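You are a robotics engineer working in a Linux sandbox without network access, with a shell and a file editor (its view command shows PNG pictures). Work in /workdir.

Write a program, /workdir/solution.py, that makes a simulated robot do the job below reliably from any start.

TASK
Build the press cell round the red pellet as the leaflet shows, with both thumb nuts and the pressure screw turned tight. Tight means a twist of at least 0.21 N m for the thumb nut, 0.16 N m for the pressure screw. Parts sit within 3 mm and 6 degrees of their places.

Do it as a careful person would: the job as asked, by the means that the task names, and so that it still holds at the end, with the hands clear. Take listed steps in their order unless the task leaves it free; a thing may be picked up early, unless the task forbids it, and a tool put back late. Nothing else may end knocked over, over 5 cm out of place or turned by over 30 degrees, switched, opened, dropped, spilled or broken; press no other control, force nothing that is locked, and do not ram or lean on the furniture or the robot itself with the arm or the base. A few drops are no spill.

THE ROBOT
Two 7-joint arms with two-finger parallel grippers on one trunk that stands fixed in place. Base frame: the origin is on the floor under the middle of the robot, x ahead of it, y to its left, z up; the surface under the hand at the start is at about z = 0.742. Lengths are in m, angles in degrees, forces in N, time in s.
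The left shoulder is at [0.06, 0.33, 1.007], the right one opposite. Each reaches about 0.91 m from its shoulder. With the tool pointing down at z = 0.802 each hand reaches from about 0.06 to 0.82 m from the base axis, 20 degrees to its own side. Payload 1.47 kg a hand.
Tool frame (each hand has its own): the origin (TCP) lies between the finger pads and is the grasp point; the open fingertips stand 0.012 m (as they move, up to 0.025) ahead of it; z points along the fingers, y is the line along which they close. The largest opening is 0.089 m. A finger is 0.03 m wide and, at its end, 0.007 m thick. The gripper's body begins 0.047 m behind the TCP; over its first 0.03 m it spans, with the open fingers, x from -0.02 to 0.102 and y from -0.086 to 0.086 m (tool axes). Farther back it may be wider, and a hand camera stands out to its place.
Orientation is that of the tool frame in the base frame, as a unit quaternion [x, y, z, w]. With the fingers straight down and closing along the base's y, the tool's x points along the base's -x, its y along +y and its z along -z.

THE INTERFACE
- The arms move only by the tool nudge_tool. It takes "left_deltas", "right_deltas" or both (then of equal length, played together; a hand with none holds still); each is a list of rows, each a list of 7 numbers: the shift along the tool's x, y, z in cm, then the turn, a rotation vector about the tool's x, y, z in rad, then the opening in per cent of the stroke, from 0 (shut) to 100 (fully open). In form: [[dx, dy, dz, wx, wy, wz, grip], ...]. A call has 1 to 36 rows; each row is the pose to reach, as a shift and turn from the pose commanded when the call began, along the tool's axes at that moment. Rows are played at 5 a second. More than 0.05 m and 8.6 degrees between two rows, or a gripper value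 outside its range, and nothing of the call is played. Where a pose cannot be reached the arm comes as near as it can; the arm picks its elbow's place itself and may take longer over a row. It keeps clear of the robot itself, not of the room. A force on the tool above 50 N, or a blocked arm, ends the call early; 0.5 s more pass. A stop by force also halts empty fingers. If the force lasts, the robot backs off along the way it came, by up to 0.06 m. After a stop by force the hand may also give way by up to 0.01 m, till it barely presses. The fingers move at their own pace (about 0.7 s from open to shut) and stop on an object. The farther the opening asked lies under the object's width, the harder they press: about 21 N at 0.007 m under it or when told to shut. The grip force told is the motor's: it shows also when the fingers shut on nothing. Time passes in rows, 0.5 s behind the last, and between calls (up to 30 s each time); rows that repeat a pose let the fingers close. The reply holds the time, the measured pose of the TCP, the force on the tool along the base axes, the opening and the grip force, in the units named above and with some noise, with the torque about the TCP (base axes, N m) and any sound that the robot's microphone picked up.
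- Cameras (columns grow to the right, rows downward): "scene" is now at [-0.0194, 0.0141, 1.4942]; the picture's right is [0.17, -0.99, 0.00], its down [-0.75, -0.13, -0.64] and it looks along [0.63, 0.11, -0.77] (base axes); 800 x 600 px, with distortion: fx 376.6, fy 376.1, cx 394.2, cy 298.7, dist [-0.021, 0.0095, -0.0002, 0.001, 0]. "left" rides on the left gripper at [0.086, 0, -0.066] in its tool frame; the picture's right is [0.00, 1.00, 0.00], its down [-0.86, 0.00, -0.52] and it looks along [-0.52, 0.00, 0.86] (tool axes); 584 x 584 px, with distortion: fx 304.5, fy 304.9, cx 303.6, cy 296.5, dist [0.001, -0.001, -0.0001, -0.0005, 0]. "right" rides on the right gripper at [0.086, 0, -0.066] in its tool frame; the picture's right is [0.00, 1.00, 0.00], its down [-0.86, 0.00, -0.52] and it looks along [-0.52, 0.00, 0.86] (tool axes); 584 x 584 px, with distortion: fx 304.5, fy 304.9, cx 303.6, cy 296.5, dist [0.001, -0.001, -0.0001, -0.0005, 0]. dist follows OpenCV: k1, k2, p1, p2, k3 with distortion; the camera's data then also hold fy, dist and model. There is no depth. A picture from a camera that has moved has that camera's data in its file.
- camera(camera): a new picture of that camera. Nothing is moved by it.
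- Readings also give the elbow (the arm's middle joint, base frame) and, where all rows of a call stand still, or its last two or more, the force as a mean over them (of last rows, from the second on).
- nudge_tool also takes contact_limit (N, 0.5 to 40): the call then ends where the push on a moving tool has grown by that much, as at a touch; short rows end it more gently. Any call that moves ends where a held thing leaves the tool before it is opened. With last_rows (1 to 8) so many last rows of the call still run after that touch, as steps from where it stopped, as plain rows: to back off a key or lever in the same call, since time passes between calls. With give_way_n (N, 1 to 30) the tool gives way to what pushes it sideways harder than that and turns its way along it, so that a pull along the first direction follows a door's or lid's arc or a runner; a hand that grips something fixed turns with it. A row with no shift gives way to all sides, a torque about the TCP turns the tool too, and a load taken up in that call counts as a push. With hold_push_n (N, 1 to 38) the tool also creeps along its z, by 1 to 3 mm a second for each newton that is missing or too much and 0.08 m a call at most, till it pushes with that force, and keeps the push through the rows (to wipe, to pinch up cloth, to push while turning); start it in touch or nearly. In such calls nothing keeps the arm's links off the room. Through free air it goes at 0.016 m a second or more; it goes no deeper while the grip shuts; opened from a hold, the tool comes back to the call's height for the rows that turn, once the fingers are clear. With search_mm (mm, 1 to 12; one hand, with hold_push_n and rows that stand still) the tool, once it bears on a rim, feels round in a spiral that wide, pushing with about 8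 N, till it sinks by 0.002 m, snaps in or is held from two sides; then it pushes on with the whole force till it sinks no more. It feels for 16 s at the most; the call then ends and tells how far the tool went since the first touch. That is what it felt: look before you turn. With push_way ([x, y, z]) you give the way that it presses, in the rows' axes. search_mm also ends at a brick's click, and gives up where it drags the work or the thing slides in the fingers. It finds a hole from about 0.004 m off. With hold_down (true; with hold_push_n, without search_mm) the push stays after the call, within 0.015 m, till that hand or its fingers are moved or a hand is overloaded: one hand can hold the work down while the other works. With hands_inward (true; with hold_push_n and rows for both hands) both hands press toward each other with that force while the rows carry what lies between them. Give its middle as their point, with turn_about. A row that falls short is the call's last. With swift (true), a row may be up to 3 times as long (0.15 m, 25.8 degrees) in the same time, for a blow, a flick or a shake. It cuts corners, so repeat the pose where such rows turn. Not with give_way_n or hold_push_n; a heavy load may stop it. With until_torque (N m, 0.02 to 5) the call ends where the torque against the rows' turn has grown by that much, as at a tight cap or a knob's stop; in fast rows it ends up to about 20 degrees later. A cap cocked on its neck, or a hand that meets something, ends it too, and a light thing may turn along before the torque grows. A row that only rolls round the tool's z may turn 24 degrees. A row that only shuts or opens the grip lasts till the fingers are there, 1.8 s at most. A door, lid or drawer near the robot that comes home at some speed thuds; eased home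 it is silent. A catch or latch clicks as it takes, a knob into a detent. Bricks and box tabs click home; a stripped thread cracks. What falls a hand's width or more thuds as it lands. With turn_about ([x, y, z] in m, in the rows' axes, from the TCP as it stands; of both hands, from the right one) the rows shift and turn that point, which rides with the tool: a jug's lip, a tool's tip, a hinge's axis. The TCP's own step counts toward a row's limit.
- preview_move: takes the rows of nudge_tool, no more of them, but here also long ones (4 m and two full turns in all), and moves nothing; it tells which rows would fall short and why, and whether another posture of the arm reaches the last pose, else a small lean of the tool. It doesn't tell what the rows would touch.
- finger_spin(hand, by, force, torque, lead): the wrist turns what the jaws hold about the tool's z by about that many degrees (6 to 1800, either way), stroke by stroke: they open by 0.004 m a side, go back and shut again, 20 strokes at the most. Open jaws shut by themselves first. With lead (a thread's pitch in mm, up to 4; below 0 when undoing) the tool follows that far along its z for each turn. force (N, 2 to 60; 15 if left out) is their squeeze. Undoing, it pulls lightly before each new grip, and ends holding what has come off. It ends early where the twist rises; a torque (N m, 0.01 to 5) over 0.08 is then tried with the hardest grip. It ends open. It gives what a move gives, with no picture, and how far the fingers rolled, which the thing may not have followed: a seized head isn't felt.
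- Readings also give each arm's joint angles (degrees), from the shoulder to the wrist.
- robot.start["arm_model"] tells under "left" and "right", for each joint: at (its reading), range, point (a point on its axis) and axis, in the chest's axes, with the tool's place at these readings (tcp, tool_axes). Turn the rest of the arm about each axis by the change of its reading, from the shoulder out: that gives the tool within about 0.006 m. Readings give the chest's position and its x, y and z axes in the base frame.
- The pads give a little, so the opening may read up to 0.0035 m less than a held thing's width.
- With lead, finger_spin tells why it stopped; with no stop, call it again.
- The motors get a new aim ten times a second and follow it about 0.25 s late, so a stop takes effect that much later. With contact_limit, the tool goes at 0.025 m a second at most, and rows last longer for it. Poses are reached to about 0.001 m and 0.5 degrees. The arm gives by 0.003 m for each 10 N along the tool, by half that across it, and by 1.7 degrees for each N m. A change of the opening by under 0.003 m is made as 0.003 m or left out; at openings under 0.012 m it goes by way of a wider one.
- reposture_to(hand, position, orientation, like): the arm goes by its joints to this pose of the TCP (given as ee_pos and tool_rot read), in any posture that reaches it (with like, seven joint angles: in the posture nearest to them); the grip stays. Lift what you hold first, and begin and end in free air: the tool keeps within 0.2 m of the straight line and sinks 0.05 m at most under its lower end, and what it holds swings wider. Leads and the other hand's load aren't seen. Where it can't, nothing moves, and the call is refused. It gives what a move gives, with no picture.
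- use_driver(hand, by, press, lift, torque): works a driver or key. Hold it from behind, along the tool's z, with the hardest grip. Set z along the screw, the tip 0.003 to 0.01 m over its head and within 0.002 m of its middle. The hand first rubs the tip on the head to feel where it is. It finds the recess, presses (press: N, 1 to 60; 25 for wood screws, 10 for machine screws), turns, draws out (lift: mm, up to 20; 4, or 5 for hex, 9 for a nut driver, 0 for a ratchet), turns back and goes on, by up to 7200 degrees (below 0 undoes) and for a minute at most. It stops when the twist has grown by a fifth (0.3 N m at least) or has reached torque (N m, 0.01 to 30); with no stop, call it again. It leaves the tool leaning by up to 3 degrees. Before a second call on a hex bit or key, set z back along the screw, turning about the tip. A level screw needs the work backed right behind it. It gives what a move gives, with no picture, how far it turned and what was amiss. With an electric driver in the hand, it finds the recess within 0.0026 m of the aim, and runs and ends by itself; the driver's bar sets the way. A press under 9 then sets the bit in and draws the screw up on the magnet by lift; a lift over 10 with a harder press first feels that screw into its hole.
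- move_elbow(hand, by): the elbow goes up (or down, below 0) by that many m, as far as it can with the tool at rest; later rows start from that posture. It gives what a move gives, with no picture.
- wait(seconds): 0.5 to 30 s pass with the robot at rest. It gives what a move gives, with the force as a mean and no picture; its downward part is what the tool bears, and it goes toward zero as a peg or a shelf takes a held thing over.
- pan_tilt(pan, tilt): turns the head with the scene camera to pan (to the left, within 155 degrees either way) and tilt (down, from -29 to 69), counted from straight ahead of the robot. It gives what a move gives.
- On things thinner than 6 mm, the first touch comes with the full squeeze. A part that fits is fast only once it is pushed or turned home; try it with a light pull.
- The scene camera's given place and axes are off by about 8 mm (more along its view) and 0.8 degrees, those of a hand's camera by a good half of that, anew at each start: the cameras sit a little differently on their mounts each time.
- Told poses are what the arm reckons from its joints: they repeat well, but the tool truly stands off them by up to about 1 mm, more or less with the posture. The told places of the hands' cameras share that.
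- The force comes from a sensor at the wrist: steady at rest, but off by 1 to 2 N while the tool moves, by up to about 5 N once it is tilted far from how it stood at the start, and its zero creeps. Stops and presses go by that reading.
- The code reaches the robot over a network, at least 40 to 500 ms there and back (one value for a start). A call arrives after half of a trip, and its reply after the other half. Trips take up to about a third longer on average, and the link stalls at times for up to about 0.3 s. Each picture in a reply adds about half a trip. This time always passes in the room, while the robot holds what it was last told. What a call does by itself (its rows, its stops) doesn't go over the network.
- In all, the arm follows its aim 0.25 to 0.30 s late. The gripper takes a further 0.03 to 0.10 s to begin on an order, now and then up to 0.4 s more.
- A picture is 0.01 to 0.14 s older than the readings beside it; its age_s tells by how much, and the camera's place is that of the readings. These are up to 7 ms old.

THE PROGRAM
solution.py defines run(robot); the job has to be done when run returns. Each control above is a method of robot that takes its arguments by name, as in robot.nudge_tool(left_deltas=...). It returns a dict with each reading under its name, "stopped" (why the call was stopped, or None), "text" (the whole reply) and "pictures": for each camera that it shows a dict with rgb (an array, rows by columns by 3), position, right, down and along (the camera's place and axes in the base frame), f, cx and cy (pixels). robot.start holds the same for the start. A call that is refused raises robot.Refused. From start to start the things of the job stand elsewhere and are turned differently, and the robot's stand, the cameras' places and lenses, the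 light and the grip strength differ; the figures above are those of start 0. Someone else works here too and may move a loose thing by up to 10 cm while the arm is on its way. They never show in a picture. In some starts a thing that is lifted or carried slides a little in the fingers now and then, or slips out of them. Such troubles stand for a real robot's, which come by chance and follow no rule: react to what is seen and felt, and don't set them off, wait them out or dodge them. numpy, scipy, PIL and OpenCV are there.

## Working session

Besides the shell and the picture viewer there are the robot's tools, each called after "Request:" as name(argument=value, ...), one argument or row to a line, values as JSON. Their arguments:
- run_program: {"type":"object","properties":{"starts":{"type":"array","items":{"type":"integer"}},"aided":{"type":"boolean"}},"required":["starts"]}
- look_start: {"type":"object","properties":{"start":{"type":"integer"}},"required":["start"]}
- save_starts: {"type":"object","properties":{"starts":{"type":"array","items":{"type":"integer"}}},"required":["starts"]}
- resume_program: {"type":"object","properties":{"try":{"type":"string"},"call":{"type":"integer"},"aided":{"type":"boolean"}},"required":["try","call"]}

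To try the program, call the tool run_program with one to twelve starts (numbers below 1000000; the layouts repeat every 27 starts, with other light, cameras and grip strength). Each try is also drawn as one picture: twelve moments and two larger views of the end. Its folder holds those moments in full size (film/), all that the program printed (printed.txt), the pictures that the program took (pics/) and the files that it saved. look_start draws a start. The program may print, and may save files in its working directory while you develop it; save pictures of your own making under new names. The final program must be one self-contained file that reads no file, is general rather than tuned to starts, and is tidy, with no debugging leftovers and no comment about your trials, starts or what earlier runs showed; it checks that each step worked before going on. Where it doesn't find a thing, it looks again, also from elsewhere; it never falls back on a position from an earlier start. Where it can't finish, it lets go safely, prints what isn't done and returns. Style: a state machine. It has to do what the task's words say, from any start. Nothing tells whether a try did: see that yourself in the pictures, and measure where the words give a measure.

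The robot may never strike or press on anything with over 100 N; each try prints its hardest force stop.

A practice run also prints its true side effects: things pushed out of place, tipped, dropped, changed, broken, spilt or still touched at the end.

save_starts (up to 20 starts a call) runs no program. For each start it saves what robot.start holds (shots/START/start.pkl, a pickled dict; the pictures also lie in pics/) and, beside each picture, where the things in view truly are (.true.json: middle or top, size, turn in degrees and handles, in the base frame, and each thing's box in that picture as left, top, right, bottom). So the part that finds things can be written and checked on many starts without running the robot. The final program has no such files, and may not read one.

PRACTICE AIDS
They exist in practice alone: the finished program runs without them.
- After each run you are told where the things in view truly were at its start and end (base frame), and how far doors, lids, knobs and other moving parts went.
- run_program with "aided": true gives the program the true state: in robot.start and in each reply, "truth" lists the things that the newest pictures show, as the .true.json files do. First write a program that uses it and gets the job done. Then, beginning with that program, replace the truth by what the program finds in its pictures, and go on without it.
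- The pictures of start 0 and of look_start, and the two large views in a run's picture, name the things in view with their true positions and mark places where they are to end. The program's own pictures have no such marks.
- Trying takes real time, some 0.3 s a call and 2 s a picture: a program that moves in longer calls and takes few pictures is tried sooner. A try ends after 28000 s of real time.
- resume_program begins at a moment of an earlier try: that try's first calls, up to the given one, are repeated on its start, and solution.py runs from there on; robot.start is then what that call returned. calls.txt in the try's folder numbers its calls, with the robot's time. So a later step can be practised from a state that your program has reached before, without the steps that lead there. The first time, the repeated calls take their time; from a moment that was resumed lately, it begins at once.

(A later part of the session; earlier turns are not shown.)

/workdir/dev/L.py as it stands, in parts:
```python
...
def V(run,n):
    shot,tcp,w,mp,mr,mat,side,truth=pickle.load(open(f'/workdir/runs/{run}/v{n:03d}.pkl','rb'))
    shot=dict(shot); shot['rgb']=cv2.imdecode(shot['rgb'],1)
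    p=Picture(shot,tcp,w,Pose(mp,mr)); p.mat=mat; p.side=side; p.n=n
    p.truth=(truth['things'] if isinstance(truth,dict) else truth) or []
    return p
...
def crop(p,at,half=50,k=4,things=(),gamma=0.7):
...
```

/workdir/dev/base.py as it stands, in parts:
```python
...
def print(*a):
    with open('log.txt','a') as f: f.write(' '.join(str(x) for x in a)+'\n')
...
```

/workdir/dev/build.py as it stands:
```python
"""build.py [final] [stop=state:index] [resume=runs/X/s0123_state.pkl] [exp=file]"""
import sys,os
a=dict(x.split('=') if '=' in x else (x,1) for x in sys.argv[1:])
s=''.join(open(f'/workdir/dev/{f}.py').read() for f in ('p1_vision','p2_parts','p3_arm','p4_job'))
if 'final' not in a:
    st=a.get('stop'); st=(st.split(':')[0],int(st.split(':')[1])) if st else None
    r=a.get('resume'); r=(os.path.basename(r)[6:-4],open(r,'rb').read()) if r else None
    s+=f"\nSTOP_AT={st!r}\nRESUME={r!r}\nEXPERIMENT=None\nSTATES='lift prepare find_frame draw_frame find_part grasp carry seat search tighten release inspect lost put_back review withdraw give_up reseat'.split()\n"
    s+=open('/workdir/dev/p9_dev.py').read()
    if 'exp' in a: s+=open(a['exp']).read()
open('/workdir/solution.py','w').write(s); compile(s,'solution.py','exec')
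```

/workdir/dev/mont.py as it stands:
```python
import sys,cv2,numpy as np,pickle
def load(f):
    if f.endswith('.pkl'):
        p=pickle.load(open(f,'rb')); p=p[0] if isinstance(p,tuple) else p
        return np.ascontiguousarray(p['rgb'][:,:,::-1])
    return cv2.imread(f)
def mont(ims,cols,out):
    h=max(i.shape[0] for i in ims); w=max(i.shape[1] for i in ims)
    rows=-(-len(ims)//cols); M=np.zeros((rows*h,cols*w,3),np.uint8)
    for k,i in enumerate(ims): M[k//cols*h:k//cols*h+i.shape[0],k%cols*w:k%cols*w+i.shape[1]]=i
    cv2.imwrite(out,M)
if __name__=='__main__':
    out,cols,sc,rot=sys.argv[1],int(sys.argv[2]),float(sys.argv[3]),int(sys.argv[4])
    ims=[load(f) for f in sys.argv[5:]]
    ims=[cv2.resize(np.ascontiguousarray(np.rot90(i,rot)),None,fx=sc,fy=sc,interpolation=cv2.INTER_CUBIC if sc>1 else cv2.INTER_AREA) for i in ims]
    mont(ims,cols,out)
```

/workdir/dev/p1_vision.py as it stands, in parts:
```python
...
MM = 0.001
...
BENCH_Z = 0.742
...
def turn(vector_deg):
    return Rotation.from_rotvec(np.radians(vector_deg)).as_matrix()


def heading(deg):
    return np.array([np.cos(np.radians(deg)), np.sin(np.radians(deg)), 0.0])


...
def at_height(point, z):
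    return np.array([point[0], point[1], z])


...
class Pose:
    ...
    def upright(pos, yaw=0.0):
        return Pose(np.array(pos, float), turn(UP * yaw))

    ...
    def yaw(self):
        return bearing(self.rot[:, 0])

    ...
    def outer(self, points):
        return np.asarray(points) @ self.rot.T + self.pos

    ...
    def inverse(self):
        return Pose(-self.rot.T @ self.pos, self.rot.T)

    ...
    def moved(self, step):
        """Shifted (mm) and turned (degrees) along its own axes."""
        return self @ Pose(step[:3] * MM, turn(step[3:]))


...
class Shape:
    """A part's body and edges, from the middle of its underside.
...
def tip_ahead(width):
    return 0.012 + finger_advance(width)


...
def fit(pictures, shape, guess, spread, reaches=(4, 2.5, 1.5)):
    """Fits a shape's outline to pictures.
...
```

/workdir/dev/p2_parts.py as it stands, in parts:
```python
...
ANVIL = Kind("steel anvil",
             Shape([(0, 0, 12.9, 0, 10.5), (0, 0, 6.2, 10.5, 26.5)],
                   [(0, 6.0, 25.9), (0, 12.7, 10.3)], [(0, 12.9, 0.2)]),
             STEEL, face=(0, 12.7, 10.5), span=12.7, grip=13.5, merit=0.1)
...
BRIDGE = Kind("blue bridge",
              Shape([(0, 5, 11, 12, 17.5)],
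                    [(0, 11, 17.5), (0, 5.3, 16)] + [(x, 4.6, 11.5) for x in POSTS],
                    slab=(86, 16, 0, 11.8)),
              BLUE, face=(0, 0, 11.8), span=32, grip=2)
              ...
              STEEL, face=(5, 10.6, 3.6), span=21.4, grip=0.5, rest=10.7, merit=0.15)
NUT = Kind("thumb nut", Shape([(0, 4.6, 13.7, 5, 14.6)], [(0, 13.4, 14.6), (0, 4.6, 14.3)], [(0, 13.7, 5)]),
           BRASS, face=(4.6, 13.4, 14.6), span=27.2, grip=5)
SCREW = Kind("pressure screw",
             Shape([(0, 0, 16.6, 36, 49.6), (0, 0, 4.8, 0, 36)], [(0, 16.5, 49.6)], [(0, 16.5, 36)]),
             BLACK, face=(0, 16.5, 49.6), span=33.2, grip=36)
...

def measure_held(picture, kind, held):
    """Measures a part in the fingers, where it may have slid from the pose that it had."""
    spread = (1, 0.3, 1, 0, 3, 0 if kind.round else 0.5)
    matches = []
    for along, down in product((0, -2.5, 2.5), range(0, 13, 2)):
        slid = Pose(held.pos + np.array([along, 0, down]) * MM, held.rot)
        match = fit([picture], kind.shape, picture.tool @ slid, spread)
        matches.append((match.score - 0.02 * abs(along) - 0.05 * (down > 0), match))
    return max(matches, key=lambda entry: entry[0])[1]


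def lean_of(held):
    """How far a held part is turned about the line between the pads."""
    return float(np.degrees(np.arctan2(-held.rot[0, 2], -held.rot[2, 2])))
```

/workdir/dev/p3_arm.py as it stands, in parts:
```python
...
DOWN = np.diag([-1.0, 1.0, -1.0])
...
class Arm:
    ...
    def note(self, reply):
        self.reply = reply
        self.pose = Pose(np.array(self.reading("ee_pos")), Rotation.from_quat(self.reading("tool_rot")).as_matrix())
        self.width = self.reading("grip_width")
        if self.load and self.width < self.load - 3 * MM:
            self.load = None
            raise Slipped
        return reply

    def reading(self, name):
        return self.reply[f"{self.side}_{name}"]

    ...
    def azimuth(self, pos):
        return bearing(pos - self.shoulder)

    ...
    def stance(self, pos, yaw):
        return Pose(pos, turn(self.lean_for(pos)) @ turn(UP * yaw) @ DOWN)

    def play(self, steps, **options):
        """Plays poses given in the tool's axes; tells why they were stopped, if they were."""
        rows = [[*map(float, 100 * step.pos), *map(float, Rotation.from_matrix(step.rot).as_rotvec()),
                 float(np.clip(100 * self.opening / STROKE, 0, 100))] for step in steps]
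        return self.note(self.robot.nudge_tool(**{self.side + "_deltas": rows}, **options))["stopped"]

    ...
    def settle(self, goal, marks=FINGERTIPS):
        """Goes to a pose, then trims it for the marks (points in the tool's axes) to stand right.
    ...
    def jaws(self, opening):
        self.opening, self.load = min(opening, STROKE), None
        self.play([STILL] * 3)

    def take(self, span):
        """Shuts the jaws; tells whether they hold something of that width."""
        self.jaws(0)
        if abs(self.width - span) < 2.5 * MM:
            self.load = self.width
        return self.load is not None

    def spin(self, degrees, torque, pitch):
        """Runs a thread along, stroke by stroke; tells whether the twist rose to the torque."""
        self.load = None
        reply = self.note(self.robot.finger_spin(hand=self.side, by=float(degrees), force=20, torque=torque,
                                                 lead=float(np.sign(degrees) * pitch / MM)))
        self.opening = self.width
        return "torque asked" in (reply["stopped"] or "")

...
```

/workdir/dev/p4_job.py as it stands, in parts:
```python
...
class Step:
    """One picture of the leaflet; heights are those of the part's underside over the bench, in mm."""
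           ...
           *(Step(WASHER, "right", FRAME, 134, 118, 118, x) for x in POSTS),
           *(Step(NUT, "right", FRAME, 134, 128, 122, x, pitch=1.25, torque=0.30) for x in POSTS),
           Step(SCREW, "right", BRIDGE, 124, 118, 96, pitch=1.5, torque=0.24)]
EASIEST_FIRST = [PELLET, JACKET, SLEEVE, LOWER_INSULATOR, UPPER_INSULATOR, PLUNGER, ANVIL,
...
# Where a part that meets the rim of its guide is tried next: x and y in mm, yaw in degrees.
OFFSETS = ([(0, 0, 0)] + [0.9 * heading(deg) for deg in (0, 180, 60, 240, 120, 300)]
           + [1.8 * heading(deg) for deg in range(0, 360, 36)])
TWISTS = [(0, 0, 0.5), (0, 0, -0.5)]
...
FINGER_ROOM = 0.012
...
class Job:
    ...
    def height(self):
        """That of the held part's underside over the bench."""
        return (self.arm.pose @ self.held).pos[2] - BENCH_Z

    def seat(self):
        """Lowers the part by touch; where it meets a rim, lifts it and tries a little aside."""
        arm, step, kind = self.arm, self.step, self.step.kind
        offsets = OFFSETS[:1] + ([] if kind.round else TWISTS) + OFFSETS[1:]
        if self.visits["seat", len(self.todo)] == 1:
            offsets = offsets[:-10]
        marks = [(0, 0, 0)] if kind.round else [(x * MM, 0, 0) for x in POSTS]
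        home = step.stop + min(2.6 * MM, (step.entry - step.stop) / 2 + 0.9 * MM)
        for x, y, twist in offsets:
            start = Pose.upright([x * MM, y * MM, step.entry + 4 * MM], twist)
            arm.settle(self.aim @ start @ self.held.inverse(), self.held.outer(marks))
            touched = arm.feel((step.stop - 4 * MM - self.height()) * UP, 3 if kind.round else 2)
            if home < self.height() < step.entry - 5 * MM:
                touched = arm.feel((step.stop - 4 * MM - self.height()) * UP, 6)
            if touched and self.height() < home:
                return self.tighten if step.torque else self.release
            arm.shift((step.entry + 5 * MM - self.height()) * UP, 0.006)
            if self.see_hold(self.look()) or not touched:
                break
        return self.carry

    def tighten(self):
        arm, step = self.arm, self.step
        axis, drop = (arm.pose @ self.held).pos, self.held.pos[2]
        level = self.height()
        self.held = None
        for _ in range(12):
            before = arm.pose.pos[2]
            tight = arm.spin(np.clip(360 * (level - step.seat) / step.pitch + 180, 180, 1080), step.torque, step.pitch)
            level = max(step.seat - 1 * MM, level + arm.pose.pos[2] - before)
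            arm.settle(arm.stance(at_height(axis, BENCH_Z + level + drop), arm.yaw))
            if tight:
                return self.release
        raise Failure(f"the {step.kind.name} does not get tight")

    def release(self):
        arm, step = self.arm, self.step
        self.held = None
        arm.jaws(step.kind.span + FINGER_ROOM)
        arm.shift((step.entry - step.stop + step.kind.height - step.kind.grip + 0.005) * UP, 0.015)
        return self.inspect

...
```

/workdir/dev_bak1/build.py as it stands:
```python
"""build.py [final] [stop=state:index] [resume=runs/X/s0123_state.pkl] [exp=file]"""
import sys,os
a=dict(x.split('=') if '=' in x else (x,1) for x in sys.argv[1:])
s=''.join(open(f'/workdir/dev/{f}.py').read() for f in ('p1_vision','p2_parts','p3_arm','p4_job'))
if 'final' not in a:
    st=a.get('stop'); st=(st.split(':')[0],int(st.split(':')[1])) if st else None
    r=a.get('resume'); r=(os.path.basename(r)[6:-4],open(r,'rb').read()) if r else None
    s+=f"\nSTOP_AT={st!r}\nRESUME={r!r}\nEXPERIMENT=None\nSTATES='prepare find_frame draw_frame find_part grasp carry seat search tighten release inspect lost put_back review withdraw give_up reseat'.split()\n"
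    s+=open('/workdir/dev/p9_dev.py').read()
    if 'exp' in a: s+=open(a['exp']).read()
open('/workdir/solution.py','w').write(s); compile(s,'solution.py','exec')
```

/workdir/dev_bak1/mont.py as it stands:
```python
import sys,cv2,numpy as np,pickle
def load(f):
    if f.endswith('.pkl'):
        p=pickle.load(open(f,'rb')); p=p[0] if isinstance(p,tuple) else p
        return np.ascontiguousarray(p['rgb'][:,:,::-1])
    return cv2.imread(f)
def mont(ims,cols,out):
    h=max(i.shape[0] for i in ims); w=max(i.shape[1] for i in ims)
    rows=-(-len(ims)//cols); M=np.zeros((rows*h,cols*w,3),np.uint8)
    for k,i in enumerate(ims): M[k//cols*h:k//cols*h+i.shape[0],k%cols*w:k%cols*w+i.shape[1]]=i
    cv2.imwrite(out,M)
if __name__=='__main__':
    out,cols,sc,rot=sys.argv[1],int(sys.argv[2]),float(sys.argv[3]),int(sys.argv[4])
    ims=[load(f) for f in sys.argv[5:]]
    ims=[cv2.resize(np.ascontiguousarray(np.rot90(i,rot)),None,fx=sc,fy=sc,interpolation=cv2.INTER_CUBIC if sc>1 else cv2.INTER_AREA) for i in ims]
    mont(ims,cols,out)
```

View /workdir/pics/m.png

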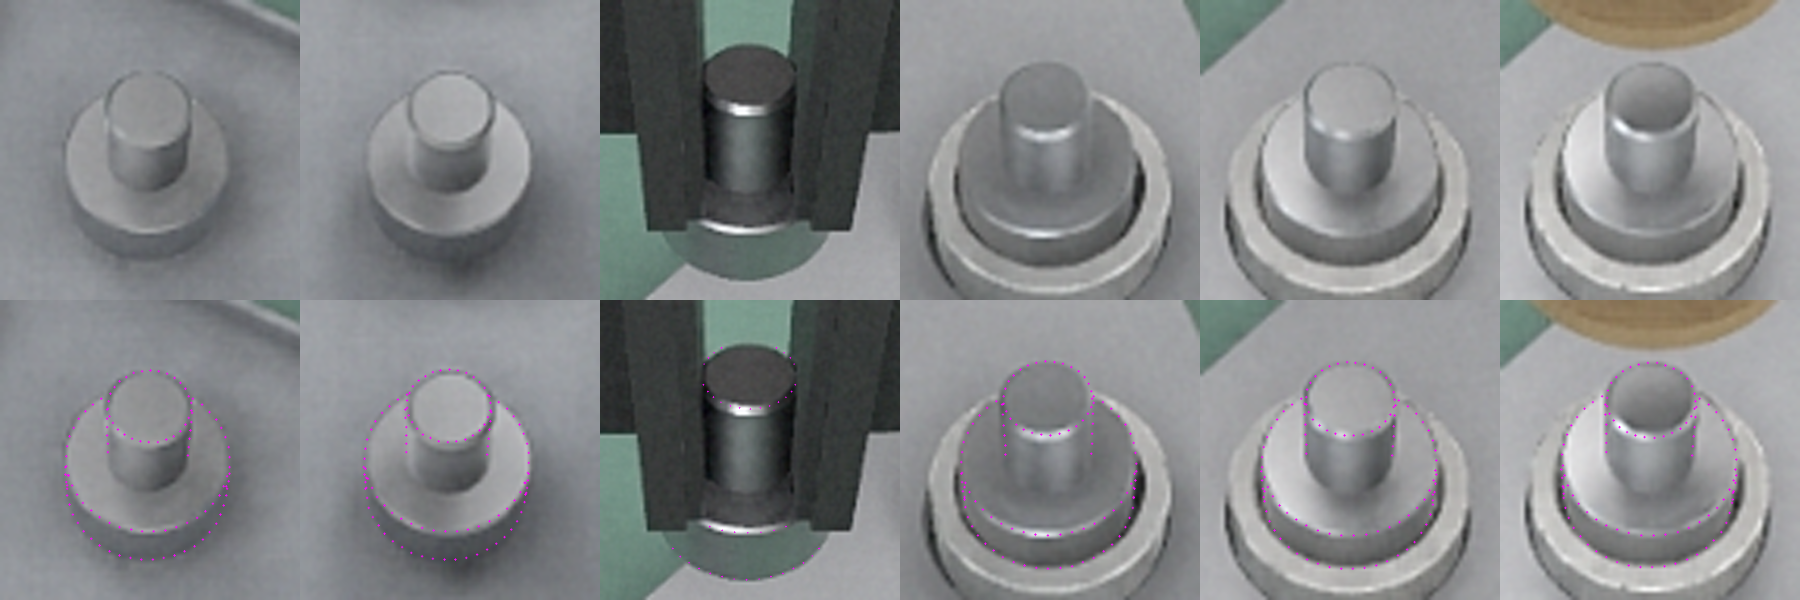

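```bash
cd /workdir && python3 - <<'E'
p='/workdir/dev/p2_parts.py'; s=open(p).read()
a=s.index('def measure_held'); b=s.index('def lean_of')
s=s[:a]+'''def measure_held(picture, kind, held):
    """Measures a part in the fingers; it has left the pose that it had only if that fits clearly better."""
    def match(pose, play):
        return fit([picture], kind.shape, picture.tool @ pose, (0.7, 0.3, play, 0, play, 0), (3, 2, 1.5))

    pads = Pose.upright([0, 0, tip_ahead(kind.span) - 4 * MM])
    slid = [Pose.upright([0, 0, down * MM]) for down in (-4, -2, 2, 3.5, 5, 6.5, 8, 10, 12)]
    tipped = [pads.moved(np.array([0, 0, 0, 0, lean, 0])) @ pads.inverse() for lean in (-12, -8, -4, 4, 8, 12)]
    same = match(held, 0.7)
    other = max((match(change @ held, 1.5) for change in slid + tipped), key=lambda found: found.score)
    return other if other.score > same.score + 0.12 else same


'''+s[b:]
s=s.replace('''             Shape([(0, 0, 12.9, 0, 10.5), (0, 0, 6.2, 10.5, 26.5)],
                   [(0, 6.0, 25.9), (0, 12.7, 10.3)], [(0, 12.9, 0.2)]),''','''             Shape([(0, 0, 12.9, 0, 10.3), (0, 0, 6.3, 10.3, 26.2)],
                   [(0, 6.0, 25.9), (0, 12.7, 10.3)], [(0, 12.9, 0.2), (0, 6.3, 10.3)]),''')
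open(p,'w').write(s)
p='/workdir/dev/p4_job.py'; s=open(p).read()
s=s.replace("Step(SCREW, \"right\", BRIDGE, 124, 118, 96, pitch=1.5, torque=0.24)","Step(SCREW, \"right\", BRIDGE, 124, 104, 98, pitch=1.5, torque=0.16)").replace("pitch=1.25, torque=0.30","pitch=1.25, torque=0.21")
s=s.replace('''OFFSETS = ([(0, 0, 0)] + [0.9 * heading(deg) for deg in (0, 180, 60, 240, 120, 300)]
           + [1.8 * heading(deg) for deg in range(0, 360, 36)])''','''OFFSETS = [0.36 * np.sqrt(i) * heading(137.5 * i) for i in range(26)]''')
s=s.replace("offsets = offsets[:-10]","offsets = offsets[:10]")
a=s.index('    def tighten('); b=s.index('    def release(')
s=s[:a]+'''    def run_down(self):
        """Spins the part down its thread until the twist rises."""
        arm, step = self.arm, self.step
        axis, drop, level = (arm.pose @ self.held).pos, self.held.pos[2], self.height()
        self.held, spare = None, 900
        while spare > 0:
            ahead, before = 360 * max(0.0, level - step.seat) / step.pitch, arm.pose.pos[2]
            degrees = min(ahead + 270, 1080)
            snug = arm.spin(degrees, 1.35 * step.torque, step.pitch)
            level = max(step.seat - 0.5 * MM, level + arm.pose.pos[2] - before)
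            arm.settle(arm.stance(at_height(axis, BENCH_Z + level + drop), arm.yaw))
            spare = 0 if snug else spare - max(90.0, degrees - ahead)
        return self.tighten

    def tighten(self):
        """Turns on in small steps until the wrist, at rest, reads more than the twist asked for."""
        arm, step = self.arm, self.step
        pos, best = arm.pose.pos, 0.0
        for _ in range(5):
            arm.jaws(step.kind.span + FINGER_ROOM)
            arm.settle(arm.stance(pos, arm.azimuth(pos) + 240))
            zero = arm.twist
            if not arm.take(step.kind.span):
                return self.release
            for _ in range(10):
                arm.roll(2.5, 2)
                best = max(best, arm.twist - zero)
                if best > 1.25 * step.torque:
                    return self.release
            arm.roll(140, 6)
        print(f"The {step.kind.name} holds a twist of {best:.2f} N m.")
        return self.release

'''+s[b:]
s=s.replace("return self.tighten if step.torque else self.release","return self.run_down if step.torque else self.release")
open(p,'w').write(s)
p='/workdir/dev/p3_arm.py'; s=open(p).read()
s=s.replace('''        self.width = self.reading("grip_width")
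''','''        self.width, self.twist = self.reading("grip_width"), self.reading("ft_torque")[2]
''')
s=s.replace('''    def spin(self''','''    def roll(self, degrees, rows):
        self.play([Pose.upright([0, 0, 0], degrees * (i + 1) / rows) for i in range(rows)])

    def spin(self''')
open(p,'w').write(s)
p='/workdir/dev/build.py'; s=open(p).read()
s=s.replace("STATES='lift","STATES='run_down lift"); open(p,'w').write(s)
E
cat > dev/summ.py <<'E'
"""summ.py RUNPREFIX : short digest of each try"""
import sys,glob,re,os
for d in sorted(sum((glob.glob(f'/workdir/runs/{a}*') for a in sys.argv[1:]),[])):
    if not os.path.exists(d+'/log.txt'): continue
    L=open(d+'/log.txt').read().split('\n'); out=[]; tries={}; states={}; cur=None; tw=[]; grip=[]
    for l in L:
        m=re.match(r'([A-Z_]+) (.*) c(\d+) t',l)
        if m:
            cur=m.group(1); states.setdefault(m.group(2),[]).append(cur)
            if cur in('LOST','GIVE_UP','PUT_BACK'): out.append(l)
            if cur=='TIGHTEN': tw.append([])
        if l.startswith('  TRY'):
            m=re.match(r'  TRY (.*) off.* h ([-\d.]+)',l); tries.setdefault(m.group(1),[]).append(m.group(2))
        if l.startswith('  HOLD'):
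            m=re.search(r'moved \[(.*?)\]',l); v=[float(x) for x in m.group(1).split()]
            if max(map(abs,v))>1.2: out.append(l.replace('array','')[:170])
        if '|' in l and not re.search('fingers rolled|strokes|torque asked',l): out.append(l.strip()[:200])
        if cur=='TIGHTEN' and ' Mz ' in l: tw[-1].append(float(re.search(r'Mz ([-\d.]+)',l).group(1)))
        m=re.search(r' w 3[56]\.\d ([12]\d\.\d)',l)
        if m: grip.append(float(m.group(1)))
        if l.startswith(('END','Traceback')): out.append(l)
    print('==',os.path.basename(d),'grip',round(sum(grip)/max(1,len(grip)),1),'twist',[(len(t),max(t)) for t in tw if t])
    print('  h:',' | '.join(k.split()[-1][:5]+' '+(','.join(v) if len(v)<4 else f'{len(v)}x {v[0]}..{v[-1]}') for k,v in tries.items()))
    from collections import Counter
    for k,v in states.items():
        n=2 if k in('washer','thumb nut') else 1
        c={a:b for a,b in Counter(v).items() if b>n+(a=='FIND_FRAME' and k.startswith('white')) or (a in('FIND_FRAME','DRAW_FRAME') and not k.startswith('white'))}
        if c: print('  rep',k,c)
    for o in out: print('  ',o)
E
python3 dev/build.py
```

```text
(no output)
```

Request:
run_program(
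  starts=[1,2,3,4],
  aided=true,
)

```text
start 1: the program ran to its end; ended at 1369 s after 511 calls; force stops 0; side effects: none; picture: runs/019_start1/film.png
truly, at the start (base frame, m): press cell frame middle [0.624, 0.031, 0.809], turned -149.0 degrees; white insulator middle [0.576, 0.32, 0.753], turned -92.0 degrees; steel anvil middle [0.64, 0.38, 0.759], turned -92.0 degrees; beige sleeve middle [0.574, 0.258, 0.763], turned -92.0 degrees; blue jacket middle [0.702, 0.378, 0.758], turned -92.0 degrees; red pellet middle [0.638, 0.318, 0.751], turned -92.0 degrees; brass plunger middle [0.698, 0.254, 0.761], turned -92.0 degrees; black insulator middle [0.578, 0.382, 0.753], turned -92.0 degrees; blue bridge middle [0.705, -0.17, 0.755], turned -90.0 degrees; thick washer middle [0.643, -0.108, 0.755], turned -90.0 degrees; thick washer middle [0.643, -0.17, 0.755], turned -90.0 degrees; thumb nut middle [0.585, -0.108, 0.753], turned 90.0 degrees; thumb nut middle [0.585, -0.17, 0.753], turned 90.0 degrees; pressure screw middle [0.643, -0.232, 0.771], turned 90.0 degrees; white clamp tray middle [0.645, -0.17, 0.753], turned -90.0 degrees; grey piston tray middle [0.638, 0.318, 0.75], turned -92.0 degrees
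truly, at the end (base frame, m): press cell frame middle [0.499, 0.013, 0.809], turned -170.0 degrees; white insulator middle [0.498, 0.013, 0.761], turned -136.0 degrees; beige sleeve middle [0.498, 0.012, 0.792], turned -121.0 degrees; blue jacket middle [0.498, 0.011, 0.791], turned -132.0 degrees; black insulator middle [0.499, 0.011, 0.832], turned -137.0 degrees; blue bridge middle [0.499, 0.013, 0.857], turned 10.0 degrees; thick washer middle [0.43, 0.001, 0.862], turned -128.0 degrees; thumb nut middle [0.43, 0.002, 0.871], turned 127.0 degrees; thumb nut middle [0.568, 0.025, 0.871], turned 84.0 degrees; pressure screw middle [0.499, 0.013, 0.865], turned 119.0 degrees; grey piston tray middle [0.638, 0.318, 0.75], turned -92.0 degrees; towel middle [0.575, 0.632, 0.759], its own corners [[0.536, 0.56, 0.743], [0.499, 0.655, 0.743], [0.546, 0.778, 0.743], [0.709, 0.601, 0.743]], 34% lying open; blue lab t-shirt middle [0.486, -0.721, 0.781], its own corners (two of the hem, then the upper outer ends) [[0.622, -0.765, 0.742], [0.485, -0.739, 0.741], [0.572, -0.644, 0.743], [0.555, -0.8, 0.741]], the middle of its top edge [0.346, -0.712, 0.749], 13% lying open; white clamp tray middle [0.645, -0.17, 0.753], turned -90.0 degrees

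start 2: the program ran to its end; ended at 1284 s after 513 calls; force stops 0; side effects: none; picture: runs/019_start2/film.png
truly, at the start (base frame, m): press cell frame middle [0.563, 0.029, 0.809], turned -2.0 degrees; white insulator middle [0.584, 0.31, 0.753], turned -85.0 degrees; steel anvil middle [0.64, 0.377, 0.759], turned -85.0 degrees; beige sleeve middle [0.589, 0.248, 0.763], turned -85.0 degrees; blue jacket middle [0.702, 0.383, 0.758], turned -85.0 degrees; red pellet middle [0.645, 0.316, 0.751], turned -85.0 degrees; brass plunger middle [0.713, 0.259, 0.761], turned -85.0 degrees; black insulator middle [0.578, 0.372, 0.753], turned -85.0 degrees; blue bridge middle [0.695, -0.16, 0.755], turned -91.0 degrees; thick washer middle [0.634, -0.097, 0.755], turned -91.0 degrees; thick washer middle [0.633, -0.159, 0.755], turned -91.0 degrees; thumb nut middle [0.576, -0.096, 0.753], turned 89.0 degrees; thumb nut middle [0.575, -0.158, 0.753], turned 89.0 degrees; pressure screw middle [0.632, -0.221, 0.771], turned 89.0 degrees; grey piston tray middle [0.645, 0.316, 0.75], turned -85.0 degrees; white clamp tray middle [0.635, -0.159, 0.753], turned -91.0 degrees
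truly, at the end (base frame, m): press cell frame middle [0.497, 0.015, 0.809], turned 10.0 degrees; white insulator middle [0.497, 0.014, 0.761], turned -124.0 degrees; beige sleeve middle [0.498, 0.014, 0.792], turned -112.0 degrees; blue jacket middle [0.498, 0.014, 0.791], turned -126.0 degrees; black insulator middle [0.498, 0.013, 0.832], turned -126.0 degrees; blue bridge middle [0.496, 0.015, 0.857], turned 10.0 degrees; thick washer middle [0.566, 0.027, 0.862], turned 32.0 degrees; thumb nut middle [0.428, 0.003, 0.871], turned -54.0 degrees; thumb nut middle [0.566, 0.027, 0.871], turned 88.0 degrees; pressure screw middle [0.496, 0.015, 0.865], turned 118.0 degrees; grey piston tray middle [0.645, 0.315, 0.75], turned -85.0 degrees; towel middle [0.575, 0.632, 0.759], its own corners [[0.536, 0.559, 0.743], [0.499, 0.655, 0.743], [0.546, 0.778, 0.743], [0.709, 0.601, 0.743]], 34% lying open; blue lab t-shirt middle [0.485, -0.721, 0.781], its own corners (two of the hem, then the upper outer ends) [[0.621, -0.765, 0.742], [0.485, -0.739, 0.741], [0.571, -0.644, 0.743], [0.555, -0.8, 0.741]], the middle of its top edge [0.345, -0.712, 0.749], 13% lying open; white clamp tray middle [0.635, -0.159, 0.753], turned -91.0 degrees

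start 3: the program ran to its end; ended at 1173 s after 520 calls; force stops 0; side effects: none; picture: runs/019_start3/film.png
truly, at the start (base frame, m): press cell frame middle [0.57, 0.079, 0.809], turned -19.0 degrees; white insulator middle [0.587, 0.361, 0.753], turned -94.0 degrees; steel anvil middle [0.653, 0.418, 0.759], turned -94.0 degrees; beige sleeve middle [0.582, 0.299, 0.763], turned -94.0 degrees; blue jacket middle [0.715, 0.413, 0.758], turned -94.0 degrees; red pellet middle [0.648, 0.356, 0.751], turned -94.0 degrees; brass plunger middle [0.705, 0.289, 0.761], turned -94.0 degrees; black insulator middle [0.591, 0.423, 0.753], turned -94.0 degrees; blue bridge middle [0.705, -0.12, 0.755], turned -90.0 degrees; thick washer middle [0.643, -0.058, 0.755], turned -90.0 degrees; thick washer middle [0.643, -0.12, 0.755], turned -90.0 degrees; thumb nut middle [0.585, -0.058, 0.753], turned 90.0 degrees; thumb nut middle [0.585, -0.12, 0.753], turned 90.0 degrees; pressure screw middle [0.643, -0.182, 0.771], turned 90.0 degrees; white clamp tray middle [0.645, -0.12, 0.753], turned -90.0 degrees; grey piston tray middle [0.648, 0.356, 0.75], turned -94.0 degrees
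truly, at the end (base frame, m): press cell frame middle [0.494, 0.037, 0.809], turned 24.0 degrees; white insulator middle [0.495, 0.037, 0.761], turned -114.0 degrees; beige sleeve middle [0.495, 0.037, 0.792], turned -113.0 degrees; blue jacket middle [0.495, 0.037, 0.791], turned -119.0 degrees; black insulator middle [0.496, 0.036, 0.832], turned -139.0 degrees; blue bridge middle [0.495, 0.036, 0.857], turned -156.0 degrees; thick washer middle [0.559, 0.065, 0.862], turned -135.0 degrees; thumb nut middle [0.558, 0.066, 0.871], turned 124.0 degrees; thumb nut middle [0.431, 0.008, 0.871], turned 77.0 degrees; pressure screw middle [0.495, 0.036, 0.865], turned 162.0 degrees; blue lab t-shirt middle [0.485, -0.671, 0.781], its own corners (two of the hem, then the upper outer ends) [[0.621, -0.715, 0.742], [0.485, -0.689, 0.741], [0.571, -0.594, 0.743], [0.555, -0.75, 0.741]], the middle of its top edge [0.345, -0.662, 0.749], 13% lying open; grey piston tray middle [0.648, 0.356, 0.75], turned -95.0 degrees; towel middle [0.575, 0.682, 0.759], its own corners [[0.536, 0.609, 0.743], [0.499, 0.705, 0.743], [0.546, 0.828, 0.743], [0.709, 0.651, 0.743]], 34% lying open; white clamp tray middle [0.645, -0.12, 0.753], turned -90.0 degrees

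start 4: the program ran to its end; ended at 599 s after 455 calls; force stops 0; side effects: none; picture: runs/019_start4/film.png
truly, at the start (base frame, m): press cell frame middle [0.632, 0.1, 0.809], turned -174.0 degrees; white insulator middle [0.623, 0.369, 0.753], turned -90.0 degrees; steel anvil middle [0.685, 0.431, 0.759], turned -90.0 degrees; beige sleeve middle [0.624, 0.307, 0.763], turned -90.0 degrees; blue jacket middle [0.747, 0.431, 0.758], turned -90.0 degrees; red pellet middle [0.685, 0.369, 0.751], turned -90.0 degrees; brass plunger middle [0.748, 0.307, 0.761], turned -90.0 degrees; black insulator middle [0.623, 0.431, 0.753], turned -90.0 degrees; blue bridge middle [0.75, -0.111, 0.755], turned -91.0 degrees; thick washer middle [0.689, -0.048, 0.755], turned -91.0 degrees; thick washer middle [0.688, -0.11, 0.755], turned -91.0 degrees; thumb nut middle [0.631, -0.047, 0.753], turned 89.0 degrees; thumb nut middle [0.63, -0.109, 0.753], turned 89.0 degrees; pressure screw middle [0.688, -0.172, 0.771], turned 89.0 degrees
truly, at the end (base frame, m): press cell frame middle [0.489, 0.048, 0.809], turned -148.0 degrees; white insulator middle [0.49, 0.049, 0.761], turned -106.0 degrees; steel anvil middle [0.49, 0.048, 0.776], turned 8.0 degrees; beige sleeve middle [0.49, 0.049, 0.792], turned -101.0 degrees; blue jacket middle [0.49, 0.049, 0.791], turned -110.0 degrees; red pellet middle [0.685, 0.369, 0.751], turned -92.0 degrees; brass plunger middle [0.748, 0.307, 0.761], turned -90.0 degrees; black insulator middle [0.623, 0.431, 0.753], turned -90.0 degrees; blue bridge middle [0.75, -0.111, 0.755], turned -91.0 degrees; thick washer middle [0.689, -0.048, 0.755], turned -91.0 degrees; thick washer middle [0.688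, -0.11, 0.755], turned -91.0 degrees; thumb nut middle [0.631, -0.047, 0.753], turned 89.0 degrees; thumb nut middle [0.63, -0.109, 0.753], turned 89.0 degrees; pressure screw middle [0.688, -0.172, 0.771], turned 89.0 degrees; blue lab t-shirt middle [0.536, -0.671, 0.781], its own corners (two of the hem, then the upper outer ends) [[0.672, -0.715, 0.742], [0.535, -0.689, 0.741], [0.622, -0.594, 0.743], [0.605, -0.75, 0.741]], the middle of its top edge [0.396, -0.662, 0.749], 13% lying open; grey piston tray middle [0.685, 0.369, 0.75], turned -90.0 degrees
Stopped: no progress in 'carry'
Not done: red pellet, brass plunger, black insulator, blue bridge, washer, washer, thumb nut, thumb nut, pressure screw
```

```bash
cd /workdir; python3 dev/summ.py 019
```

```text
== 019_start1 grip 24.9 twist [(13, 0.29), (20, 0.25), (4, 0.27)]
  h: insul 11.9 | anvil 20.9 | sleev 32.7 | jacke 37.1 | pelle 64.1 | plung 57.5 | insul 82.5 | bridg 105.7 | washe 117.8,118.5 | nut 5x 129.0..130.3 | screw 103.3
  rep thumb nut {'CARRY': 3, 'SEAT': 3}
     HOLD thumb nut 97 was [-0.4 -0.  30. ] moved [0.4 0.  4.4] lean -0.0->-0.1 score 0.67 true (([-0.4,  1. , 34.3]), 0)
   END 511 calls 123 pics t 1369.0 cpu 18
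== 019_start2 grip 27.9 twist [(13, 0.3), (29, 0.27), (4, 0.29)]
  h: insul 14.6,11.6 | anvil 20.7 | sleev 32.6 | jacke 36.3 | pelle 63.1 | plung 59.5 | insul 82.4 | bridg 105.9 | washe 117.9,118.3 | nut 129.3,129.2 | screw 103.6
     HOLD thumb nut 98 was [ 0.1 -0.  29.6] moved [-0.1 -0.   3. ] lean -0.4->-0.1 score 0.76 true (([-1.7,  0.6, 32.3]), 0)
   END 513 calls 118 pics t 1283.9 cpu 17
== 019_start3 grip 27.6 twist [(42, 0.34), (8, 0.3), (4, 0.28)]
  h: insul 11.7 | anvil 20.8 | sleev 32.3 | jacke 36.8 | pelle 63.9 | plung 57.6 | insul 82.4 | bridg 105.5 | washe 119.1,119.0 | nut 129.4,127.9 | screw 103.1
     HOLD steel anvil 25 was [ 0.3  0.  37.9] moved [0.1 0.  2.2] lean 0.2->1.0 score 0.50 true (([ 0.1, -0.2, 40.1]), 0)
   END 520 calls 117 pics t 1172.9 cpu 18
== 019_start4 grip 22.0 twist []
  h: insul 12.1 | anvil 20.5 | sleev 32.3 | jacke 37.1 | pelle 44x 65.3..65.5
  rep red pellet {'CARRY': 6, 'SEAT': 6}
     HOLD red pellet 49 was [-0.  -0.  28.7] moved [ 1.5  0.  -0.5] lean 0.1->11.7 score 0.50 true (([-0.2,  0.2, 28.7]), 0)
     HOLD red pellet 67 was [ 1.5  0.  28.2] moved [-1.5 -0.   0.6] lean 11.7->-0.1 score 0.38 true (([-0.4,  0.7, 28.2]), 12)
     HOLD red pellet 68 was [ 0.  -0.  28.8] moved [ 1.5 -0.  -0.7] lean -0.1->11.6 score 0.51 true (([ 0.4, -0.4, 28.2]), 0)
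     HOLD red pellet 78 was [ 1.6 -0.  28.2] moved [-1.5  0.   0.6] lean 11.6->-0.4 score 0.40 true (([-0.3, -0. , 28.2]), 11)
     HOLD red pellet 79 was [ 0.1 -0.  28.8] moved [ 1.5 -0.  -0.7] lean -0.4->11.3 score 0.57 true (([-0.2,  0.1, 28.5]), 0)
     HOLD red pellet 84 was [ 1.6 -0.  28.1] moved [-1.5  0.   0.6] lean 11.3->-0.6 score 0.39 true (([-0.2, -0.5, 28. ]), 11)
     HOLD red pellet 85 was [ 0.1 -0.  28.7] moved [ 1.5 -0.  -0.7] lean -0.6->11.0 score 0.50 true (([-0.5,  0.3, 28.1]), 0)
     HOLD red pellet 92 was [ 1.6 -0.  28.1] moved [-1.5  0.   0.6] lean 11.0->-0.9 score 0.31 true (([-0.5,  0.4, 28.3]), 11)
     HOLD red pellet 93 was [ 0.1 -0.  28.7] moved [ 1.5 -0.  -0.6] lean -0.9->10.8 score 0.54 true (([ 0.2,  0.7, 28.7]), 0)
     HOLD red pellet 110 was [ 1.6 -0.  28. ] moved [-1.5 -0.   0.6] lean 10.8->-0.9 score 0.34 true (([-0.8,  0.1, 28. ]), 11)
   GIVE_UP red pellet c446 t579 no progress in 'carry'
   PUT_BACK red pellet c446 t579
   END 455 calls 110 pics t 598.7 cpu 14
```

```bash
cd /workdir && cat > dev/data.py <<'E'
exec(open('/workdir/dev/L.py').read())
KINDS={k.name:k for k in list(globals().values()) if isinstance(k,Kind)}
def vec(s): return np.array([float(x) for x in s.split()])
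def samples(runs):
    """kind name -> list of (tag, run, pics, pose)"""
    out={}
    for d in sorted(sum((glob.glob(f'/workdir/runs/{a}*') for a in runs),[])):
        run=os.path.basename(d); st=None; seen=set(); k2=0
        for l in open(d+'/log.txt'):
            m=re.match(r'([A-Z_]+) (.*) c(\d+) t',l)
            if m: st=m.group(1); k2=0
            m=re.match(r'  FIT (.*?) \[([\d, ]+)\] \[(.*?)\] yaw([-\d.]+).*score ([-\d.]+)',l)
            if m and float(m.group(5))>0.3 and m.group(1) in KINDS:
                k2+=1
                if (st=='GRASP' and k2==2) or st=='INSPECT':
                    out.setdefault(m.group(1),[]).append((st,run,[int(x) for x in m.group(2).split(',')],Pose.upright(vec(m.group(3))*MM,float(m.group(4)))))
            m=re.match(r'  HOLD (.*?) (\d+) was \[(.*?)\] moved \[(.*?)\] lean ([-\d.]+)',l)
            if m and m.group(1) not in seen:
                seen.add(m.group(1)); t=re.search(r'true \(array\(\[(.*?)\]',l)
                if t and abs(float(t.group(1).split(',')[2])-vec(m.group(3))[2])<1.5:
                    out.setdefault(m.group(1),[]).append(('HOLD',run,[int(m.group(2))],Pose(vec(m.group(3))*MM,turn([0,float(m.group(5)),0])@DOWN)))
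    return out
E
cat > dev/t8.py <<'E'
exec(open('/workdir/dev/data.py').read())
S=samples(['017','019'])
ims=[]
for name in sys.argv[1:]:
    name=[k for k in KINDS if name in k][0]; k=KINDS[name]
    for tag,run,ns,pose in [s for s in S[name] if s[0]=='HOLD'][:3]:
        p=V(run,ns[0]); P=p.tool@pose
        h=int(22+2.6*1000*max(k.span/2,k.height/2.4))
        a=crop(p,P.outer([0,0,k.height/2]),h,6); b=crop(p,P.outer([0,0,k.height/2]),h,6,[(k.shape,P)])
        ims+= [cv2.resize(a,(310,310),interpolation=cv2.INTER_AREA),cv2.resize(b,(310,310),interpolation=cv2.INTER_NEAREST)]
mont(ims,6,'/workdir/pics/m.png')
E
python3 dev/t8.py pellet washer screw sleeve
```

```text
Traceback (most recent call last):
  File "/workdir/dev/t8.py", line 2, in <module>
    S=samples(['017','019'])
  File "<string>", line 21, in samples
ValueError: could not convert string to float: '-0.4-'
```

View /workdir/pics/m.png

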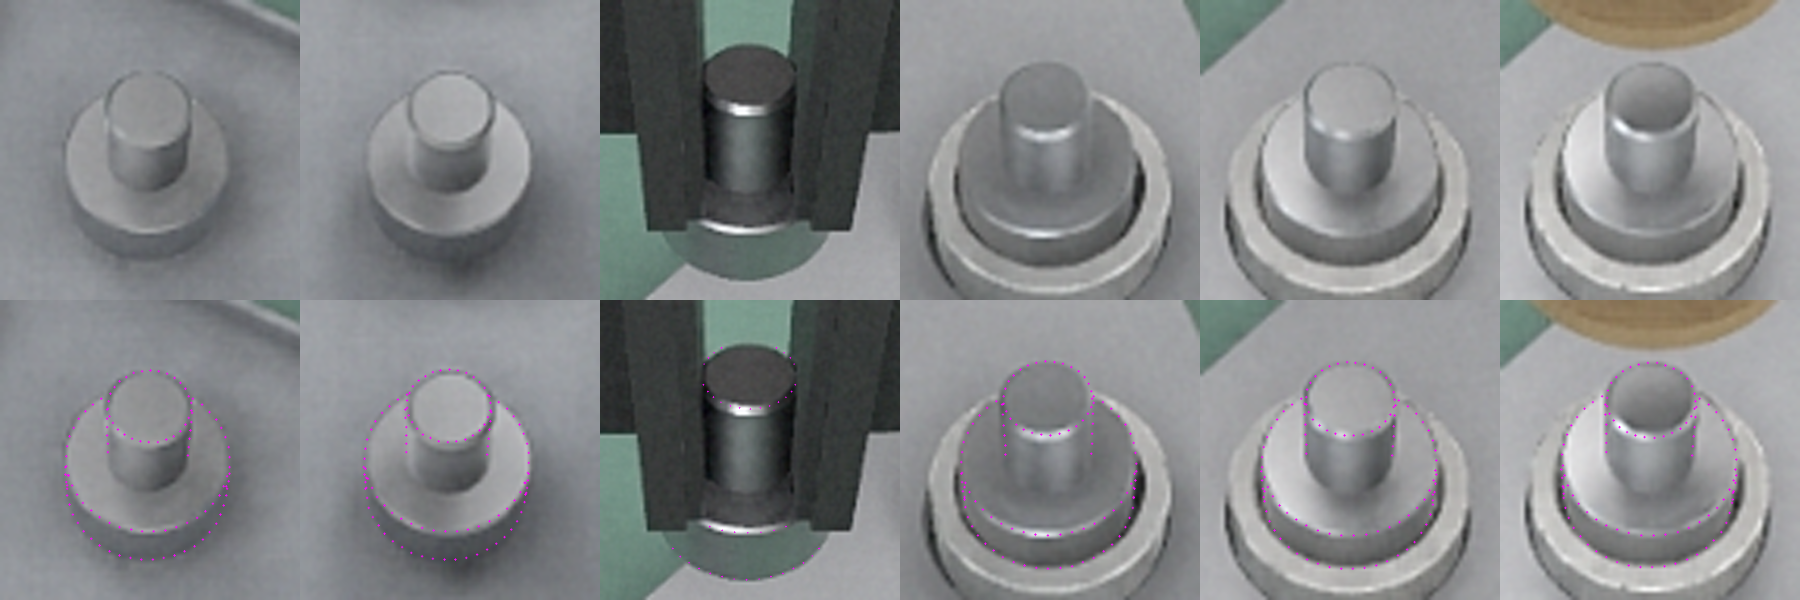

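```bash
cd /workdir && sed -i 's/lean (\[-\\d.\]+)/lean (-?[\\d.]+)/' dev/data.py && python3 dev/t8.py pellet washer screw sleeve
```

```text
(no output)
```

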